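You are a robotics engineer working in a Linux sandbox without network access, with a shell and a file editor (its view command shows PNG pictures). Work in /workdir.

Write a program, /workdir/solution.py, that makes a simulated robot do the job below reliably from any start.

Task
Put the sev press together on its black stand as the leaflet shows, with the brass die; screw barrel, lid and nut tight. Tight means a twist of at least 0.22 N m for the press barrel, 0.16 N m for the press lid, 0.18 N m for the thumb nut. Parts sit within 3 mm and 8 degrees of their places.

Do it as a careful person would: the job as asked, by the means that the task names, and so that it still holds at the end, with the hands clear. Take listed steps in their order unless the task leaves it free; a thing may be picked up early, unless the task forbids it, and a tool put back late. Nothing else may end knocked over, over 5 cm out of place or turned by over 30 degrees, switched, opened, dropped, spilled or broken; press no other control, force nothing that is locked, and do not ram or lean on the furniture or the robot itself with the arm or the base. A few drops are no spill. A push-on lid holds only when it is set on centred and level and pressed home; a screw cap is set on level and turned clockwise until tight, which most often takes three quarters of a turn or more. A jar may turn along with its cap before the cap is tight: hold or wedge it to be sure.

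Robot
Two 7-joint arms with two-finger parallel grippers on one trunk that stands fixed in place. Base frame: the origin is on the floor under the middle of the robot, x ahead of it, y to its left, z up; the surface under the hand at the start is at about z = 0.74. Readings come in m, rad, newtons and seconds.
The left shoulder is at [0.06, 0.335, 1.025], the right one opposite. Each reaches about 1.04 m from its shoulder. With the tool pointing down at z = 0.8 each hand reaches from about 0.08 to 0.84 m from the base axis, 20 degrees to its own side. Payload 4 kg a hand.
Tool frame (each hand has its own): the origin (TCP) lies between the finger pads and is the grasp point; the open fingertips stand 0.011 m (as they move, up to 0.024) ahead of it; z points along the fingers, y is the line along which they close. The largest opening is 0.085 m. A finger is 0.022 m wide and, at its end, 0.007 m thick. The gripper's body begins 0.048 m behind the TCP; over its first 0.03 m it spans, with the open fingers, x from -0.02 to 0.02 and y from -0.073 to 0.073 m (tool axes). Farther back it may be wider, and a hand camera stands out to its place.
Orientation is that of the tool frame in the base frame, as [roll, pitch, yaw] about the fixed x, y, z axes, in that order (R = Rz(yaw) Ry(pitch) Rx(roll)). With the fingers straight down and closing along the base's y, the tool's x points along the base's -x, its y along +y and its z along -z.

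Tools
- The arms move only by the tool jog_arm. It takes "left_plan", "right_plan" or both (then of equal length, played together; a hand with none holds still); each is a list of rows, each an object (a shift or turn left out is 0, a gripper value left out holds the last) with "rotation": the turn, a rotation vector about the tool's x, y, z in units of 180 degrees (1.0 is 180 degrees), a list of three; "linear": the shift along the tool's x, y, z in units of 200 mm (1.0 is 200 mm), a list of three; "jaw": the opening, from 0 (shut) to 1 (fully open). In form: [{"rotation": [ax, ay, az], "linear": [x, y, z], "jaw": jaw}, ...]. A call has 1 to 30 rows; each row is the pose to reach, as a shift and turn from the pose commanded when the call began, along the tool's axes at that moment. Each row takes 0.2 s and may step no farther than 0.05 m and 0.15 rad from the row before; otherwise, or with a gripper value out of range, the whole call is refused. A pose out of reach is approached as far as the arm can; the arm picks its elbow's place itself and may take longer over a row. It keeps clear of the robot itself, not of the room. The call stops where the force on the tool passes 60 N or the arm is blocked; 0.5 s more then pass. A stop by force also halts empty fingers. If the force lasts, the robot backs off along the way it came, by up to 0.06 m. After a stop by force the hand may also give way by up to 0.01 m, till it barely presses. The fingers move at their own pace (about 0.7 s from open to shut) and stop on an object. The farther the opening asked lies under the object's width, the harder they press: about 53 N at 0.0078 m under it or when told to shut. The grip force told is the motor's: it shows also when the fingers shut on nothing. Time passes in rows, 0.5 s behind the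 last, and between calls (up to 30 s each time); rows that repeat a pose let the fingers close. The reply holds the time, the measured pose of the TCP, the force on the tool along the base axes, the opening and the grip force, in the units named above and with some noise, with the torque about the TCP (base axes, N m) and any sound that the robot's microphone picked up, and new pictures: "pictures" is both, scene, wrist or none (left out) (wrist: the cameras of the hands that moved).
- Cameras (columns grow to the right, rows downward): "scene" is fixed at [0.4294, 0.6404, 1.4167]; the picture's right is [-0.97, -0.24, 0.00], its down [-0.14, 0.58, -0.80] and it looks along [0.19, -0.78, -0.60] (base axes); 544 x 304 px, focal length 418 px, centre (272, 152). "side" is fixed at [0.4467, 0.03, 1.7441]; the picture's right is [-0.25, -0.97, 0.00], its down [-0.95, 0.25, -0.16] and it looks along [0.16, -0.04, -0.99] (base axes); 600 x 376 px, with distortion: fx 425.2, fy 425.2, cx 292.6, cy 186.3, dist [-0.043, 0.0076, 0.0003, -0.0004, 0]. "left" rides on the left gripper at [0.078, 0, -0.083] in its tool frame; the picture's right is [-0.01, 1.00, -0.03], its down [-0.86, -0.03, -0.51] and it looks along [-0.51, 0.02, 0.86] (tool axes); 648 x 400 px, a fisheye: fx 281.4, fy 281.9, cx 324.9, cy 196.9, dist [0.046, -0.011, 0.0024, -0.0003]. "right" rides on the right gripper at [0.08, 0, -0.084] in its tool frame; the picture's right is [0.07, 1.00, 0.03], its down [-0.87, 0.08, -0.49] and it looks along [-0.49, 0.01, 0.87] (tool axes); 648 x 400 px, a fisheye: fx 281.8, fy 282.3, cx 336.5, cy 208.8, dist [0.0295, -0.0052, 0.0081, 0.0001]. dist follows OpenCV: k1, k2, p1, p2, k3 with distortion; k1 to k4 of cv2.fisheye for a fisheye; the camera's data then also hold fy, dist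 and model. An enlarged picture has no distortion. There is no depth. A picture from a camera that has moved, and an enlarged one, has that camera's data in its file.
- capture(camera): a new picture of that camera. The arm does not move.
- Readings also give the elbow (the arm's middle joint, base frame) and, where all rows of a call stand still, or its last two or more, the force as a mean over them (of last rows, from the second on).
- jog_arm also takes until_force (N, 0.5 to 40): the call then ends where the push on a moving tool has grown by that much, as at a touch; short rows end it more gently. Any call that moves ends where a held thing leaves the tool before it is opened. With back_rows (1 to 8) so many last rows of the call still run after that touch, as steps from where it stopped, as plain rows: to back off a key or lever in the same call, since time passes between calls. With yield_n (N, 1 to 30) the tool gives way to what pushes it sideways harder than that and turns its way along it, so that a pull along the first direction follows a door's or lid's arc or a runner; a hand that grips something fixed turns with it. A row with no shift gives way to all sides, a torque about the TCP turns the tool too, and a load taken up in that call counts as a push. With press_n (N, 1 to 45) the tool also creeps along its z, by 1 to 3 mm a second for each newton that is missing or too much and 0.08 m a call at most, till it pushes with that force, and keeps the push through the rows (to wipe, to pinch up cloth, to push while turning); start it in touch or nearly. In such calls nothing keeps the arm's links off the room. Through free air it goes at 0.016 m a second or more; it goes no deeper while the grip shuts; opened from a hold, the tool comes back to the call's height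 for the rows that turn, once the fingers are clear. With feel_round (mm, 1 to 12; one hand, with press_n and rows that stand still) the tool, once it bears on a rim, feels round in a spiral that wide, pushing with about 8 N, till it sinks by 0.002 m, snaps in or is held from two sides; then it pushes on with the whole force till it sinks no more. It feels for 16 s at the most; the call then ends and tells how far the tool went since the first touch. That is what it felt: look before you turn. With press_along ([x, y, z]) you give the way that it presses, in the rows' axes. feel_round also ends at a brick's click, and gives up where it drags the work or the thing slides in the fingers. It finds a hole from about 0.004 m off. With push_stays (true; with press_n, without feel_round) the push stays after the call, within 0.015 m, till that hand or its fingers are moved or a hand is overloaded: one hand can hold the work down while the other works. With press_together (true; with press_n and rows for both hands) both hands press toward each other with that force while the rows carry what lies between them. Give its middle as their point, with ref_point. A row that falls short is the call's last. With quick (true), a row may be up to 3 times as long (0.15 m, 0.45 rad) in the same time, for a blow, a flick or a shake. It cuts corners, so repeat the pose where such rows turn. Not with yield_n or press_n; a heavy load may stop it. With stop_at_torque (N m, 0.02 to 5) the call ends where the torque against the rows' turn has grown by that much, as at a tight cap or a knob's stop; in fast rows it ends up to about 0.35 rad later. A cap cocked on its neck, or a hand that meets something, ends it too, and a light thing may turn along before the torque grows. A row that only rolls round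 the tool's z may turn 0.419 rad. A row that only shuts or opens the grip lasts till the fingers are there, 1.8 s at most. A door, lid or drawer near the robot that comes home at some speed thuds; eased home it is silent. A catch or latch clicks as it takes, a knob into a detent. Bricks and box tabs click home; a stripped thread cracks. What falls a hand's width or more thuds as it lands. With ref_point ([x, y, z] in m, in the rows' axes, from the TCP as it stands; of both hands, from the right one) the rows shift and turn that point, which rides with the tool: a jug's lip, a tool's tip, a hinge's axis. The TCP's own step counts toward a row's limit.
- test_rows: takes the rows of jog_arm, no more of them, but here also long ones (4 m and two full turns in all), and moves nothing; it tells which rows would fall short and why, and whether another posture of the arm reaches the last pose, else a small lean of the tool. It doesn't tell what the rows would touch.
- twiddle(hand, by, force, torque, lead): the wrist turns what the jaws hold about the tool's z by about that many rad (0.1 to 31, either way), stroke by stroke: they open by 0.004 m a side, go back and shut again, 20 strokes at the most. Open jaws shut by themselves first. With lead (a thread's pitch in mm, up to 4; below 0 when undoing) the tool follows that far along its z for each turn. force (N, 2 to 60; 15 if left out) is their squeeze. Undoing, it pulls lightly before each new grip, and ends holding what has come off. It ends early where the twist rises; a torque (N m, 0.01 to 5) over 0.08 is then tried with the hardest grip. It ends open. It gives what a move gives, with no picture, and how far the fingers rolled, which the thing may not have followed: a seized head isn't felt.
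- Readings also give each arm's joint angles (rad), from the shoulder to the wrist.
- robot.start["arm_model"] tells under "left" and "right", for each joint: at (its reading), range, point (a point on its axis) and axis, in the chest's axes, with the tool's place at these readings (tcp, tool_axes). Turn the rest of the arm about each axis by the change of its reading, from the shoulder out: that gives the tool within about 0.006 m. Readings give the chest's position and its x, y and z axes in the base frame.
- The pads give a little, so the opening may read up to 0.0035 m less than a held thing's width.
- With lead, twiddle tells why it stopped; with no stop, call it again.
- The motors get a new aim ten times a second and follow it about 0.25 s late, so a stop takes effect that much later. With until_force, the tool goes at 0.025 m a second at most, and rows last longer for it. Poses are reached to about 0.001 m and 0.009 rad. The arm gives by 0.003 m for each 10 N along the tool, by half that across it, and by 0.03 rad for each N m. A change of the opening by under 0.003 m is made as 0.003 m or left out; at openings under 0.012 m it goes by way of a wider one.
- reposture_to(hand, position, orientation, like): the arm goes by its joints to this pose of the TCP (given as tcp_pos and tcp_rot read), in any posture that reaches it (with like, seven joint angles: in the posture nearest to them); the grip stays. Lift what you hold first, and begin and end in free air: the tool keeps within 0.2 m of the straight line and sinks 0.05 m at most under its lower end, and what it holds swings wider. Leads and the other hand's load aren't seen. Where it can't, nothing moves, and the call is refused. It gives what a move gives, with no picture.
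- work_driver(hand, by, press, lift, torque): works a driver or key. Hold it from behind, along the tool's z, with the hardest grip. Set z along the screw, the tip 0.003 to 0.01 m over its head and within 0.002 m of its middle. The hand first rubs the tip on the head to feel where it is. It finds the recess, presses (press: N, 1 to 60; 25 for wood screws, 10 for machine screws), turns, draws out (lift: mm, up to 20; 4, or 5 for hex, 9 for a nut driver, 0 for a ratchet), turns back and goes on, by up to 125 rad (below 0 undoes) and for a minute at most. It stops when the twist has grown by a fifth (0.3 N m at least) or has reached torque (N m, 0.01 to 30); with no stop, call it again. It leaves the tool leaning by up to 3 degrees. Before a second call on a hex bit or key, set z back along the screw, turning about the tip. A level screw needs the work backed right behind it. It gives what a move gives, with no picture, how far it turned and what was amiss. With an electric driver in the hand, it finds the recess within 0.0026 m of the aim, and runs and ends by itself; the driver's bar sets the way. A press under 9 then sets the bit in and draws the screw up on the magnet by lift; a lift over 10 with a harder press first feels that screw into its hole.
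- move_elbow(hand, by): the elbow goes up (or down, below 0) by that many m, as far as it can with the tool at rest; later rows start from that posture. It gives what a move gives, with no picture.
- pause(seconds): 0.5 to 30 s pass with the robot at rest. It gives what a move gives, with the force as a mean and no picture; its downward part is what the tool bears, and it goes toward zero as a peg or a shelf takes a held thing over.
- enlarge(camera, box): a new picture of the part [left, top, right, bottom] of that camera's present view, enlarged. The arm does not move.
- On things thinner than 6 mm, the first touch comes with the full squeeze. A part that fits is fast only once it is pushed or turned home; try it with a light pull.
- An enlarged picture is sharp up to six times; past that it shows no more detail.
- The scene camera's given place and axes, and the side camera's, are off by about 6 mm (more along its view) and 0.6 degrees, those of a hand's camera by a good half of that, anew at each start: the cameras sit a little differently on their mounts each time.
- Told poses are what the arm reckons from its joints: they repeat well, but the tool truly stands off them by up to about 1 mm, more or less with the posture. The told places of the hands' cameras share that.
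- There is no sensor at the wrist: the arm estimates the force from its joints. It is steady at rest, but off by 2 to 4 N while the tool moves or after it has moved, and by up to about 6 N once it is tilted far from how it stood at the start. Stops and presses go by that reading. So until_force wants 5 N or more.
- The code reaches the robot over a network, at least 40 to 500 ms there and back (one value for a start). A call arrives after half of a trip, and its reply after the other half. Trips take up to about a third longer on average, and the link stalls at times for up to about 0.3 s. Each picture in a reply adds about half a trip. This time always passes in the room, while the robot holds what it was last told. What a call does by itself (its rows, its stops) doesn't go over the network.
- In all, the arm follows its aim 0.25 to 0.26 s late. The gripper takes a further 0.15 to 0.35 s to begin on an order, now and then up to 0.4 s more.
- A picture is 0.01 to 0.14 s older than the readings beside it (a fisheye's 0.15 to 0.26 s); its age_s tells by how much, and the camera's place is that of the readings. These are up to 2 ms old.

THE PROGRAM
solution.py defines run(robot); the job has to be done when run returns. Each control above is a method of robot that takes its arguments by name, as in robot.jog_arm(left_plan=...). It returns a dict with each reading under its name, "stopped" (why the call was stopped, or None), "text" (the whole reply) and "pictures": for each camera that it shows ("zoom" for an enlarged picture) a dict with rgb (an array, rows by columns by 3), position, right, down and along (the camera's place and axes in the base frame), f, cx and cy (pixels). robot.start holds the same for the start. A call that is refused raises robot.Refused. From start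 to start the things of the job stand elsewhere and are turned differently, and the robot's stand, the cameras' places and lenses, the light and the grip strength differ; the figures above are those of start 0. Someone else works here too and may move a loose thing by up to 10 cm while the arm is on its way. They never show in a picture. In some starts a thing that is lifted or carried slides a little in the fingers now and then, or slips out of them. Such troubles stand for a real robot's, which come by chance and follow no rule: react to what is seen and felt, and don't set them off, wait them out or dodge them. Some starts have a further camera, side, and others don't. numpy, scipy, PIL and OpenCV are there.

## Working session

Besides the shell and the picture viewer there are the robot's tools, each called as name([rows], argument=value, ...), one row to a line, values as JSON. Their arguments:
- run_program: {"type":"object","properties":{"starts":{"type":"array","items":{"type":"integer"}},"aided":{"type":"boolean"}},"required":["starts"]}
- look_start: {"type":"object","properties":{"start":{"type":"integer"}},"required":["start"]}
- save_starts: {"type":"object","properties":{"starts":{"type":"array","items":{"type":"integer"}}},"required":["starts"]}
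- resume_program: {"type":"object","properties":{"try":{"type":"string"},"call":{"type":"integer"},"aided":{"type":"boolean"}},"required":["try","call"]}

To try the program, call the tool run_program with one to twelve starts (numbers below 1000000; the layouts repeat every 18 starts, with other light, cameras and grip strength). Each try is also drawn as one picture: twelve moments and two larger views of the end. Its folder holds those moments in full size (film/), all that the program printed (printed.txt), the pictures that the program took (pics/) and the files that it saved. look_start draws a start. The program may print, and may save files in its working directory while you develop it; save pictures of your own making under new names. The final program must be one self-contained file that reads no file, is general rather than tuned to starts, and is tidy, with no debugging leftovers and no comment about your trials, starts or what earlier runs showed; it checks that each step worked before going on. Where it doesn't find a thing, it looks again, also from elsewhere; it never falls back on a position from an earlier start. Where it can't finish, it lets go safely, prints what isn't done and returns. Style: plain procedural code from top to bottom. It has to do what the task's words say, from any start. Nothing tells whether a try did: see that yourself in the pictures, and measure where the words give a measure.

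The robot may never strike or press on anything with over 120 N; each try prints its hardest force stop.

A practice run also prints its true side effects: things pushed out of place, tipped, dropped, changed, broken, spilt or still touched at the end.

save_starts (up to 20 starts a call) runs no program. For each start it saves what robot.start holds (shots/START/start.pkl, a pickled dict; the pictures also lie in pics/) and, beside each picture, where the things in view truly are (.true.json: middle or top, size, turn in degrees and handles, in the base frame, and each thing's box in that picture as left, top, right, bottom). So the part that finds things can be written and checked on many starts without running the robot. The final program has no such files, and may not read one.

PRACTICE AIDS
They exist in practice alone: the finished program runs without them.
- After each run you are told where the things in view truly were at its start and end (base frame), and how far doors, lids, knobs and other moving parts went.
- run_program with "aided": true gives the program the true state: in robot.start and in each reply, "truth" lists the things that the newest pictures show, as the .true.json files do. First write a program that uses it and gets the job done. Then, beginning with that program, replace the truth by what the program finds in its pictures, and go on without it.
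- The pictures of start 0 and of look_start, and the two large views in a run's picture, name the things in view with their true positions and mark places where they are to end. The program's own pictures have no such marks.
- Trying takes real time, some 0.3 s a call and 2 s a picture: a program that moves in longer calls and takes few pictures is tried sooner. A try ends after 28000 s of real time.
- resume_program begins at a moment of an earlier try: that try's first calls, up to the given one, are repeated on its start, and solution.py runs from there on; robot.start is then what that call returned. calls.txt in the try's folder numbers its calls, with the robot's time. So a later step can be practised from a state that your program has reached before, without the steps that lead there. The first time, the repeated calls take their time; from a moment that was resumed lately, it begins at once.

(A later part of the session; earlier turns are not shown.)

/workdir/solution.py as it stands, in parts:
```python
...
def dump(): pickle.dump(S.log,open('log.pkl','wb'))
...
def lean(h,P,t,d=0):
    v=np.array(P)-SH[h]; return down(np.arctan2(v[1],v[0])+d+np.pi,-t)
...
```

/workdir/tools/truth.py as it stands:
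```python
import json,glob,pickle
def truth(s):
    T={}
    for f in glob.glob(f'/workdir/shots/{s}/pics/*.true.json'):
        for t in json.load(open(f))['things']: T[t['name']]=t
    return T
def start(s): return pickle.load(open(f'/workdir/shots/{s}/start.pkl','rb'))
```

View /tmp/a.png

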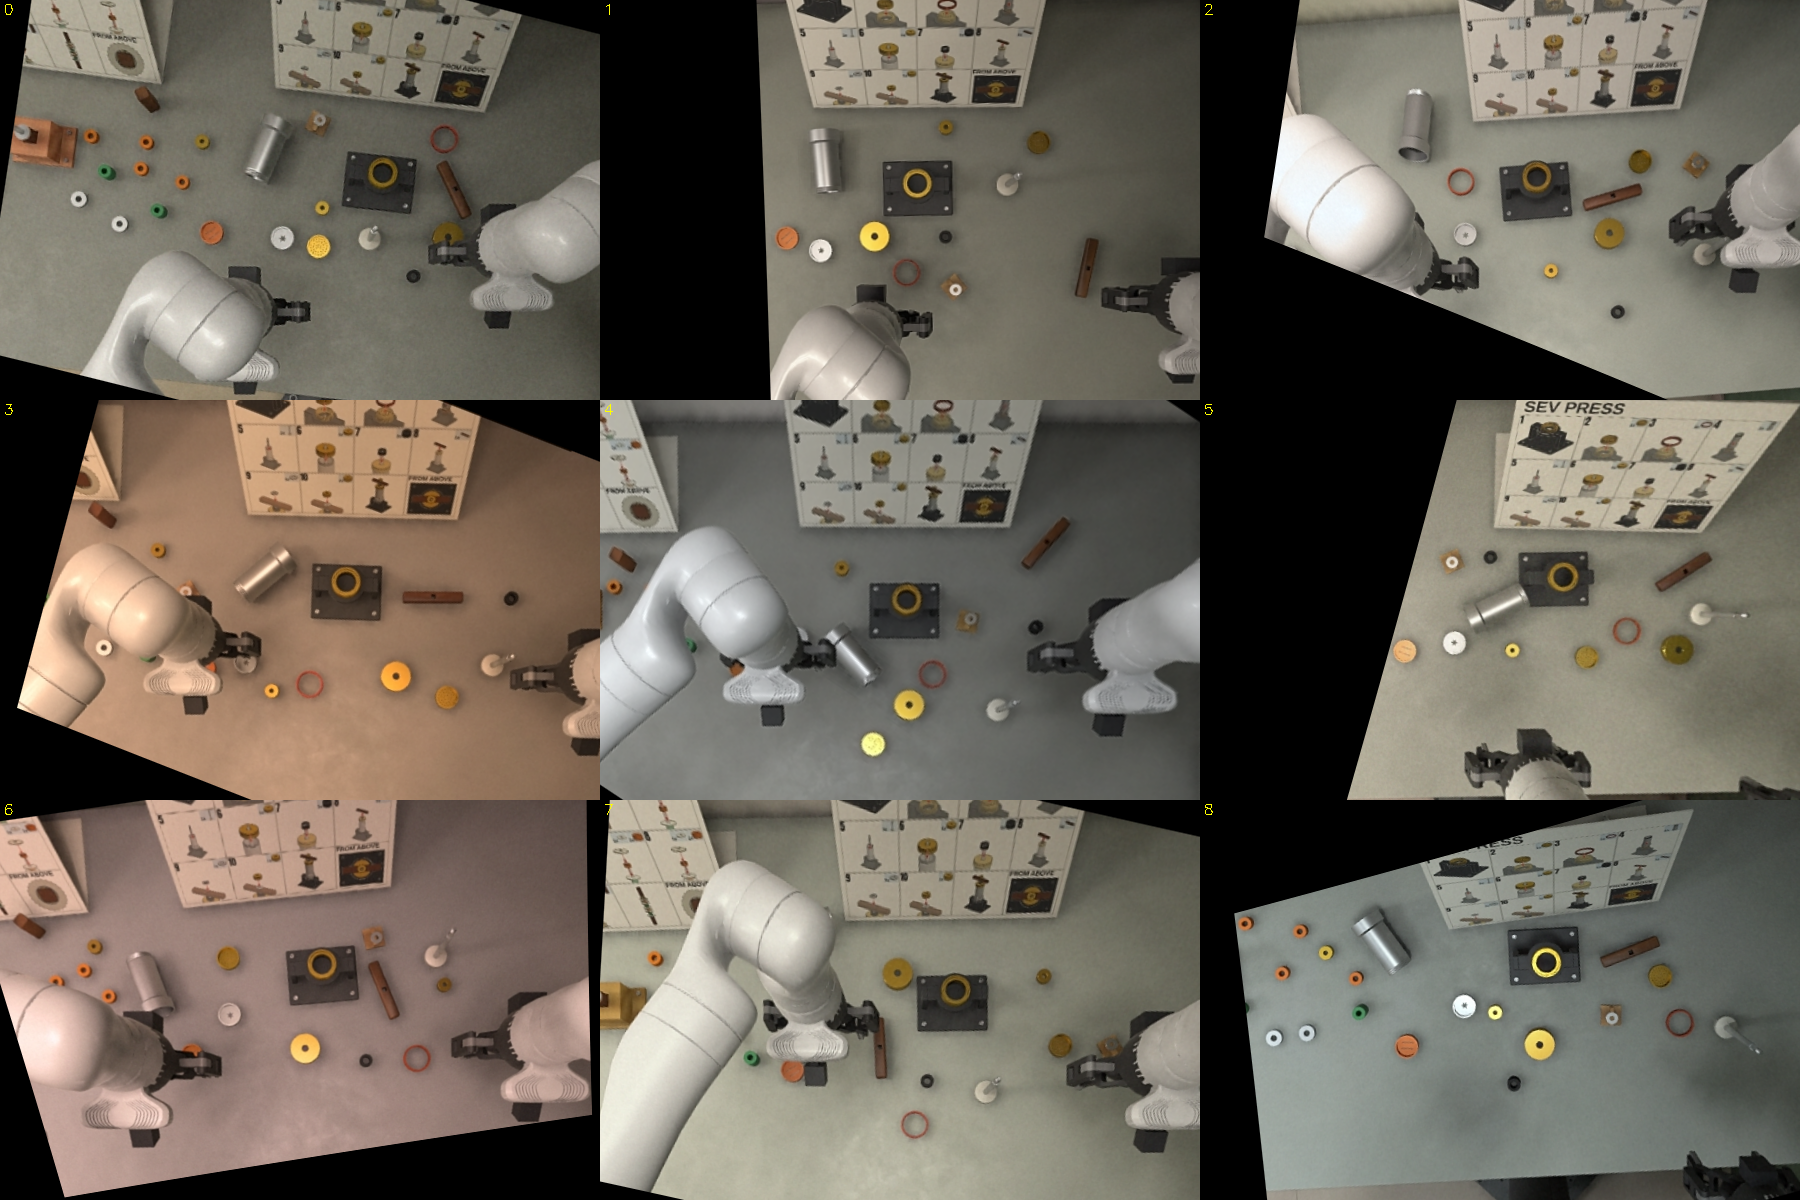

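View /tmp/b.png

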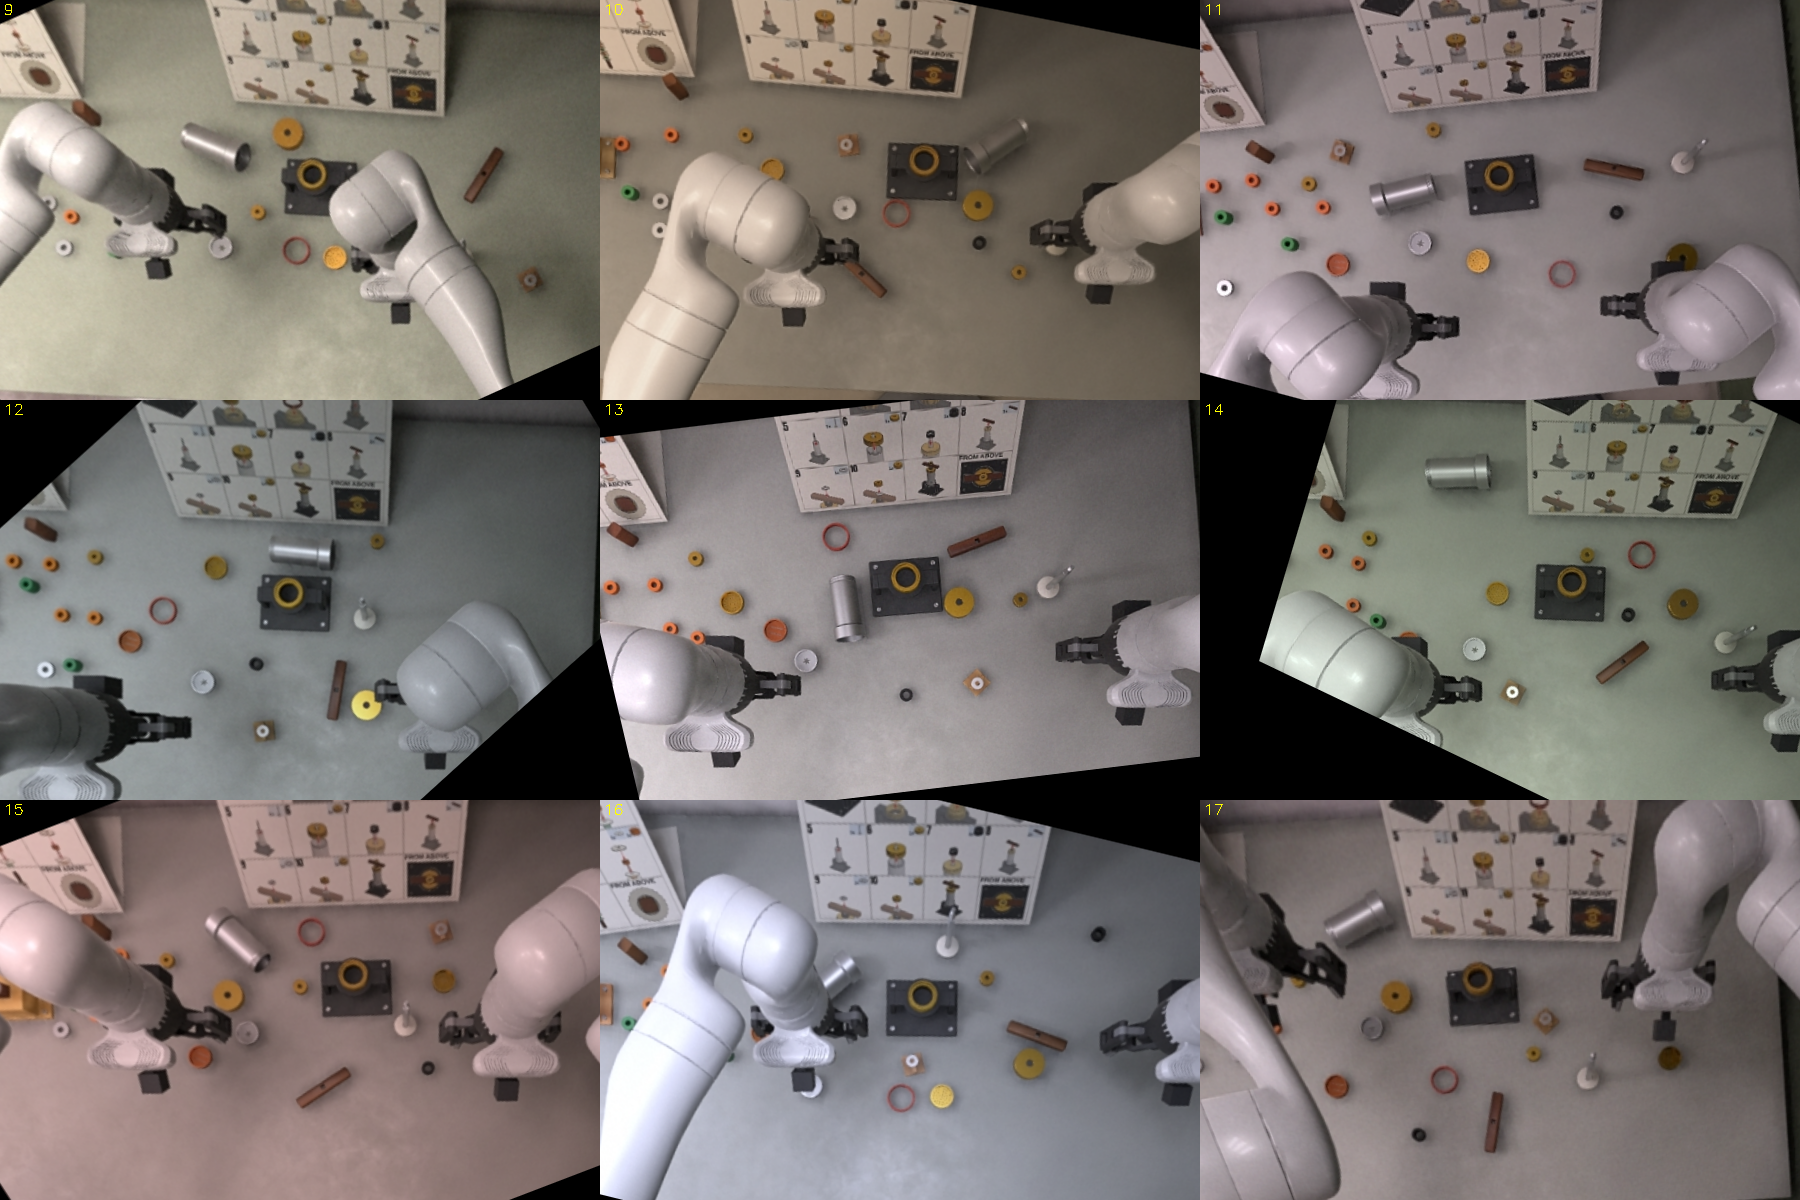

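```bash
cd /workdir && cat > /tmp/t.py <<'E'
import sys; sys.path.insert(0,'tools')
from truth import *
import numpy as np, json, pickle
np.set_printoptions(precision=2,suppress=True,linewidth=220)
St=pickle.load(open('tools/stands.pkl','rb'))
for s in list(range(24))+[1000,50003]:
    r=start(s); print(s,np.array(r['left_tcp_pos']),np.array(r['left_tcp_rot']),np.array(r['left_joint angles']),np.array(r['right_tcp_pos']),np.array(r['right_joint angles']))
names=set()
for s in range(18): names|=set(truth(s))
print(names)
for n in sorted(names):
    P=np.array([np.array(truth(s)[n]['centre'][:2])-np.array(St[s])[:2] for s in range(18) if n in truth(s)])
    t=[truth(s)[n] for s in range(18) if n in truth(s)]
    print(n,len(P),P.min(0),P.max(0),t[0]['size'],[x['yaw'] for x in t] if 'leaf' in n else '')
E
python3 /tmp/t.py; cat runs/017_start0/calls.txt | tail -12
```

```text
0 [0.44 0.14 1.05] [-3.14  0.   -3.14] [ 0.04  0.35 -0.62  1.49  0.21  1.36  2.47] [ 0.52 -0.17  1.03] [-0.12  0.54 -0.77  1.35  0.37  1.39  2.5 ]
1 [0.45 0.11 1.06] [-3.14 -0.   -3.14] [ 0.11  0.38 -0.59  1.4   0.21  1.42  2.43] [ 0.48 -0.26  1.07] [-0.57  0.53 -1.23  1.44  0.49  1.51  2.51]
2 [0.42 0.18 1.1 ] [ 3.14  0.   -3.14] [-0.42  0.38 -1.18  1.45  0.35  1.54  2.41] [ 0.5  -0.21  1.04] [-0.36  0.56 -1.06  1.41  0.49  1.45  2.45]
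3 [0.51 0.19 1.02] [-3.14  0.    3.14] [-0.23  0.54 -0.87  1.42  0.41  1.37  2.49] [ 0.46 -0.29  1.06] [-0.75  0.57 -1.41  1.52  0.56  1.53  2.48]
4 [0.46 0.28 1.06] [-3.14 -0.   -3.14] [ 2.36 -0.81  1.37  1.56  0.79  1.72  2.22] [ 0.45 -0.1   1.11] [ 0.23  0.36 -0.46  1.23  0.16  1.58  2.48]
5 [0.44 0.12 1.07] [-3.14 -0.   -3.14] [ 0.1   0.36 -0.58  1.4   0.19  1.44  2.46] [ 0.41 -0.2   1.11] [-0.57  0.39 -1.33  1.47  0.37  1.57  2.4 ]
6 [0.48 0.25 1.08] [-3.14  0.   -3.14] [-0.11  0.31 -0.41  1.42  0.12  1.44  2.85] [ 0.51 -0.19  1.04] [-0.14  0.48 -0.72  1.35  0.31  1.42  2.58]
7 [0.5  0.2  1.04] [ 3.14 -0.   -3.14] [-0.19  0.48 -0.76  1.38  0.33  1.41  2.58] [ 0.42 -0.18  1.11] [-0.14  0.26 -0.72  1.43  0.17  1.51  2.58]
8 [0.44 0.14 1.09] [-3.14  0.    3.14] [ 0.05  0.32 -0.59  1.38  0.18  1.49  2.51] [ 0.49 -0.24  1.03] [-0.34  0.45 -0.84  1.5   0.34  1.35  2.62]
9 [0.51 0.2  1.04] [-3.14  0.   -3.14] [-0.24  0.52 -0.87  1.38  0.39  1.42  2.52] [ 0.44 -0.14  1.08] [-0.03  0.33 -0.69  1.43  0.21  1.45  2.49]
10 [0.49 0.23 1.06] [3.14 0.   3.14] [-0.25  0.41 -0.73  1.4   0.27  1.44  2.67] [ 0.52 -0.15  1.03] [-0.02  0.55 -0.67  1.29  0.33  1.42  2.51]
11 [0.41 0.2  1.1 ] [-3.14  0.   -3.14] [-0.57  0.45 -1.4   1.49  0.44  1.57  2.33] [ 0.44 -0.13  1.07] [ 0.01  0.36 -0.68  1.43  0.23  1.44  2.45]
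12 [0.39 0.24 1.11] [-3.14 -0.   -3.14] [ 2.24 -0.47  1.42  1.59  0.46  1.62  2.33] [ 0.44 -0.13  1.04] [-0.01  0.4  -0.73  1.49  0.27  1.36  2.4 ]
13 [0.46 0.29 1.06] [-3.14  0.   -3.14] [-0.19  0.25 -0.37  1.55  0.09  1.36  2.95] [ 0.51 -0.2   1.03] [-0.16  0.49 -0.73  1.4   0.33  1.37  2.57]
14 [0.43 0.16 1.09] [-3.14  0.   -3.14] [-0.01  0.29 -0.6   1.44  0.16  1.46  2.54] [ 0.45 -0.3   1.03] [-0.8   0.7  -1.55  1.64  0.7   1.51  2.34]
15 [0.51 0.2  1.04] [-3.14  0.   -3.14] [-0.15  0.47 -0.7   1.38  0.3   1.4   2.59] [ 0.49 -0.23  1.06] [-0.4   0.53 -1.06  1.39  0.46  1.49  2.5 ]
16 [0.5  0.21 1.06] [ 3.14  0.   -3.14] [-0.19  0.44 -0.72  1.36  0.29  1.44  2.62] [ 0.48 -0.25  1.05] [-0.52  0.53 -1.16  1.46  0.48  1.46  2.5 ]
17 [0.53 0.34 1.05] [-3.14  0.   -3.14] [ 0.62  0.53  1.08  1.39 -0.46  1.49 -2.71] [ 0.52 -0.15  1.02] [ 0.    0.55 -0.64  1.3   0.32  1.39  2.51]
18 [0.41 0.21 1.09] [3.14 0.   3.14] [-0.64  0.44 -1.43  1.56  0.43  1.52  2.35] [ 0.41 -0.21  1.1 ] [-0.56  0.34 -1.24  1.51  0.33  1.51  2.46]
19 [0.44 0.15 1.09] [-3.14  0.    3.14] [-0.03  0.32 -0.68  1.41  0.2   1.48  2.5 ] [ 0.41 -0.22  1.09] [-0.58  0.3  -1.19  1.55  0.28  1.48  2.52]
20 [0.5  0.22 1.06] [ 3.14  0.   -3.14] [-0.25  0.45 -0.79  1.36  0.32  1.46  2.61] [ 0.5  -0.22  1.04] [-0.38  0.54 -1.04  1.42  0.47  1.44  2.48]
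21 [0.53 0.11 1.01] [-3.14  0.   -3.14] [ 0.12  0.6  -0.58  1.23  0.32  1.4   2.47] [ 0.46 -0.28  1.08] [-0.7   0.55 -1.37  1.47  0.53  1.55  2.5 ]
22 [0.41 0.21 1.09] [-3.14  0.   -3.14] [-0.61  0.48 -1.47  1.54  0.48  1.55  2.29] [ 0.51 -0.18  1.02] [-0.13  0.54 -0.77  1.38  0.37  1.37  2.51]
23 [0.43 0.15 1.08] [-3.14  0.    3.14] [ 0.    0.3  -0.61  1.44  0.17  1.45  2.53] [ 0.46 -0.29  1.02] [-0.74  0.69 -1.51  1.61  0.69  1.5   2.34]
1000 [0.43 0.16 1.09] [-3.14  0.    3.14] [-0.01  0.29 -0.62  1.43  0.17  1.48  2.54] [ 0.44 -0.12  1.12] [ 0.18  0.34 -0.48  1.26  0.15  1.58  2.5 ]
50003 [0.48 0.26 1.08] [ 3.14 -0.   -3.14] [-0.61  0.57 -1.34  1.42  0.55  1.58  2.46] [ 0.43 -0.17  1.07] [ 0.    0.27 -0.55  1.5   0.14  1.41  2.58]
{'wide spacer', 'press handle', 'press plunger', 'rubber buffer', 'thumb nut', 'star die', 'press barrel', 'washer rest', 'end collar', 'steel washer', 'ribbon die', 'sealing ring', 'fine sev die', 'press lid', 'knurled nut', 'narrow spacer'}
end collar 6 [-0.16  0.45] [-0.09  0.5 ] [0.032, 0.032, 0.008] 
fine sev die 18 [-0.27 -0.38] [0.08 0.34] [0.045, 0.045, 0.011] 
knurled nut 5 [0.04 0.37] [0.08 0.43] [0.028, 0.028, 0.011] 
narrow spacer 11 [-0.09  0.36] [0.02 0.46] [0.026, 0.026, 0.012] 
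press barrel 18 [-0.1  -0.14] [0.23 0.34] [0.062, 0.062, 0.119] 
press handle 18 [-0.25 -0.34] [0.13 0.15] [0.12, 0.022, 0.018] 
press lid 18 [-0.2  -0.37] [0.1  0.25] [0.059, 0.059, 0.018] 
press plunger 18 [-0.2  -0.37] [0.12 0.02] [0.043, 0.043, 0.156] 
ribbon die 17 [-0.18  0.24] [-0.04  0.33] [0.045, 0.045, 0.011] 
rubber buffer 18 [-0.27 -0.35] [0.15 0.13] [0.026, 0.026, 0.014] 
sealing ring 18 [-0.24 -0.27] [0.11 0.27] [0.054, 0.054, 0.008] 
star die 18 [-0.16  0.14] [-0.06  0.26] [0.045, 0.045, 0.011] 
steel washer 18 [-0.26 -0.43] [0.13 0.32] [0.024, 0.024, 0.002] 
thumb nut 18 [-0.2  -0.25] [0.12 0.14] [0.028, 0.028, 0.012] 
washer rest 16 [-0.26 -0.43] [0.11 0.31] [0.04, 0.04, 0.014] 
wide spacer 16 [-0.17  0.35] [-0.05  0.44] [0.026, 0.026, 0.024] 
644 902.3 s jog_arm
645 902.4 s capture
646 903.4 s jog_arm
647 903.5 s capture
648 904.4 s jog_arm
649 904.5 s capture
650 905.5 s jog_arm
651 905.6 s capture
652 907.7 s jog_arm
653 908.9 s jog_arm
654 910.1 s jog_arm
655 910.2 s capture
```

```bash
cd /workdir && mkdir -p src && cat > src/a_motion.py <<'E'
"""Puts the sev press together on its stand, working from the pictures of the two hand cameras."""
from types import SimpleNamespace

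import cv2
import numpy as np
from scipy import ndimage
from scipy.optimize import least_squares
from scipy.spatial.transform import Rotation

UP = np.array([0.0, 0.0, 1.0])
HANDS = ("left", "right")
OTHER = {"left": "right", "right": "left"}
SIDE = {"left": 1.0, "right": -1.0}
FULL_GAP = 0.085
WRIST_BACK = 0.31      # from the TCP back to the wrist joint
ARM_REACH = 0.722      # from the shoulder to the wrist joint, with a reserve

S = SimpleNamespace()  # the robot, its last readings and all that has been found out so far


class Trouble(Exception):
    """A step did not go as planned."""


# ---------------------------------------------------------------- poses and moves
# A pose is [x, y, z, heading, lean]: the fingers close along a level line, the camera stands
# on the side of the heading, and the fingers swing toward that side by the lean.

def wrap(angle):
    return (angle + np.pi) % (2 * np.pi) - np.pi


def toward(heading):
    return np.array([np.cos(heading), np.sin(heading), 0.0])


def spin(angle):
    return Rotation.from_rotvec(UP * angle).as_matrix()


def axes(heading, lean):
    ahead = toward(heading)
    x = ahead * np.cos(lean) + UP * np.sin(lean)
    z = ahead * np.sin(lean) - UP * np.cos(lean)
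    return np.column_stack([x, np.cross(z, x), z])


def raised(pose, by):
    return pose + np.array([0, 0, by, 0, 0])


def bearing(hand, point):
    return np.arctan2(point[1] - S.shoulder[hand][1], point[0] - S.shoulder[hand][0])


def tool(hand):
    """The measured place and axes of a tool."""
    turn = Rotation.from_euler("xyz", S.read[hand + "_tcp_rot"])
    return np.array(S.read[hand + "_tcp_pos"]), turn.as_matrix()


def pose_of(hand):
    """The pose that a hand was last sent to."""
    place, turn = S.aim[hand]
    out = bearing(hand, place)
    heading = out + wrap(np.arctan2(turn[0, 1], -turn[1, 1]) - out)
    return np.r_[place, heading, np.arctan2(turn[2, 0], -turn[2, 2])]


def call(name, **arguments):
    reply = getattr(S.robot, name)(**arguments)
    if "left_tcp_pos" in reply:
        S.read = reply
    return reply


def steps(start, poses, step=0.045, turn=0.14):
    """Cuts the way through some poses into pieces that are short enough for rows."""
    out = []
    for pose in poses:
        change = pose - start
        count = int(max(np.linalg.norm(change[:3]) / step, np.linalg.norm(change[3:]) / turn) - 1e-6) + 1
        out += [start + change * (k + 1) / count for k in range(count)]
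        start = pose
    return out


def rows_for(hand, poses, gap=None):
    place, turn = S.aim[hand]
    rows = []
    for pose in poses:
        rotation = Rotation.from_matrix(turn.T @ axes(*pose[3:])).as_rotvec()
        rows.append({"linear": (turn.T @ (pose[:3] - place) / 0.2).tolist(), "rotation": (rotation / np.pi).tolist()})
        if gap is not None:
            rows[-1]["jaw"] = float(np.clip(gap / FULL_GAP, 0, 1))
    return rows
E
cat > exp/s1.py <<'E'
import pickle,time
def run(robot):
    t0=time.time()
    S.robot=robot; S.read=robot.start
    S.shoulder={h:np.array(robot.start['chest position'])+robot.start['arm_model'][h]['point'][1] for h in HANDS}
    S.aim={h:tool(h) for h in HANDS}
    for h in HANDS:
        pose=np.array([.42,SIDE[h]*.3,1.06,0,.25])
        try:
            r=call('reposture_to',hand=h,position=pose[:3].tolist(),orientation=Rotation.from_matrix(axes(*pose[3:])).as_euler('xyz').tolist(),like=[0,.2,-.3,1.6,0,1.1,0])
            print(h,r['t'],r[h+'_joint angles'],r[h+'_tcp_pos'],r['stopped']); S.aim[h]=(pose[:3],axes(*pose[3:]))
        except robot.Refused as e: print('REF',h,e); return
    L=[]
    for x,y in((.45,.39),(.68,.39),(.68,.16),(.45,.16)):
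        P={'left':np.array([x,y,1.05,0,.25]),'right':np.array([x,y-.42,1.05,0,.25])}
        W={h:steps(pose_of(h),[P[h]]) for h in HANDS}; n=max(map(len,W.values()))+1
        W={h:W[h]+[P[h]]*(n-len(W[h])) for h in HANDS}
        r=call('jog_arm',**{h+'_plan':rows_for(h,W[h],.085) for h in HANDS},pictures='wrist')
        for h in HANDS:
            S.aim[h]=(P[h][:3],axes(*P[h][3:])); c=dict(r['pictures'][h]); c['hand']=h; c['tool']=tool(h); L.append(c)
            print(h,r['t'],((tool(h)[0]-P[h][:3])*1e3).round(1),r[h+'_joint angles'],r['stopped'])
    pickle.dump(L,open('log.pkl','wb')); print(time.time()-t0)
E
cat src/a_motion.py exp/s1.py > solution.py
```

```text
(no output)
```

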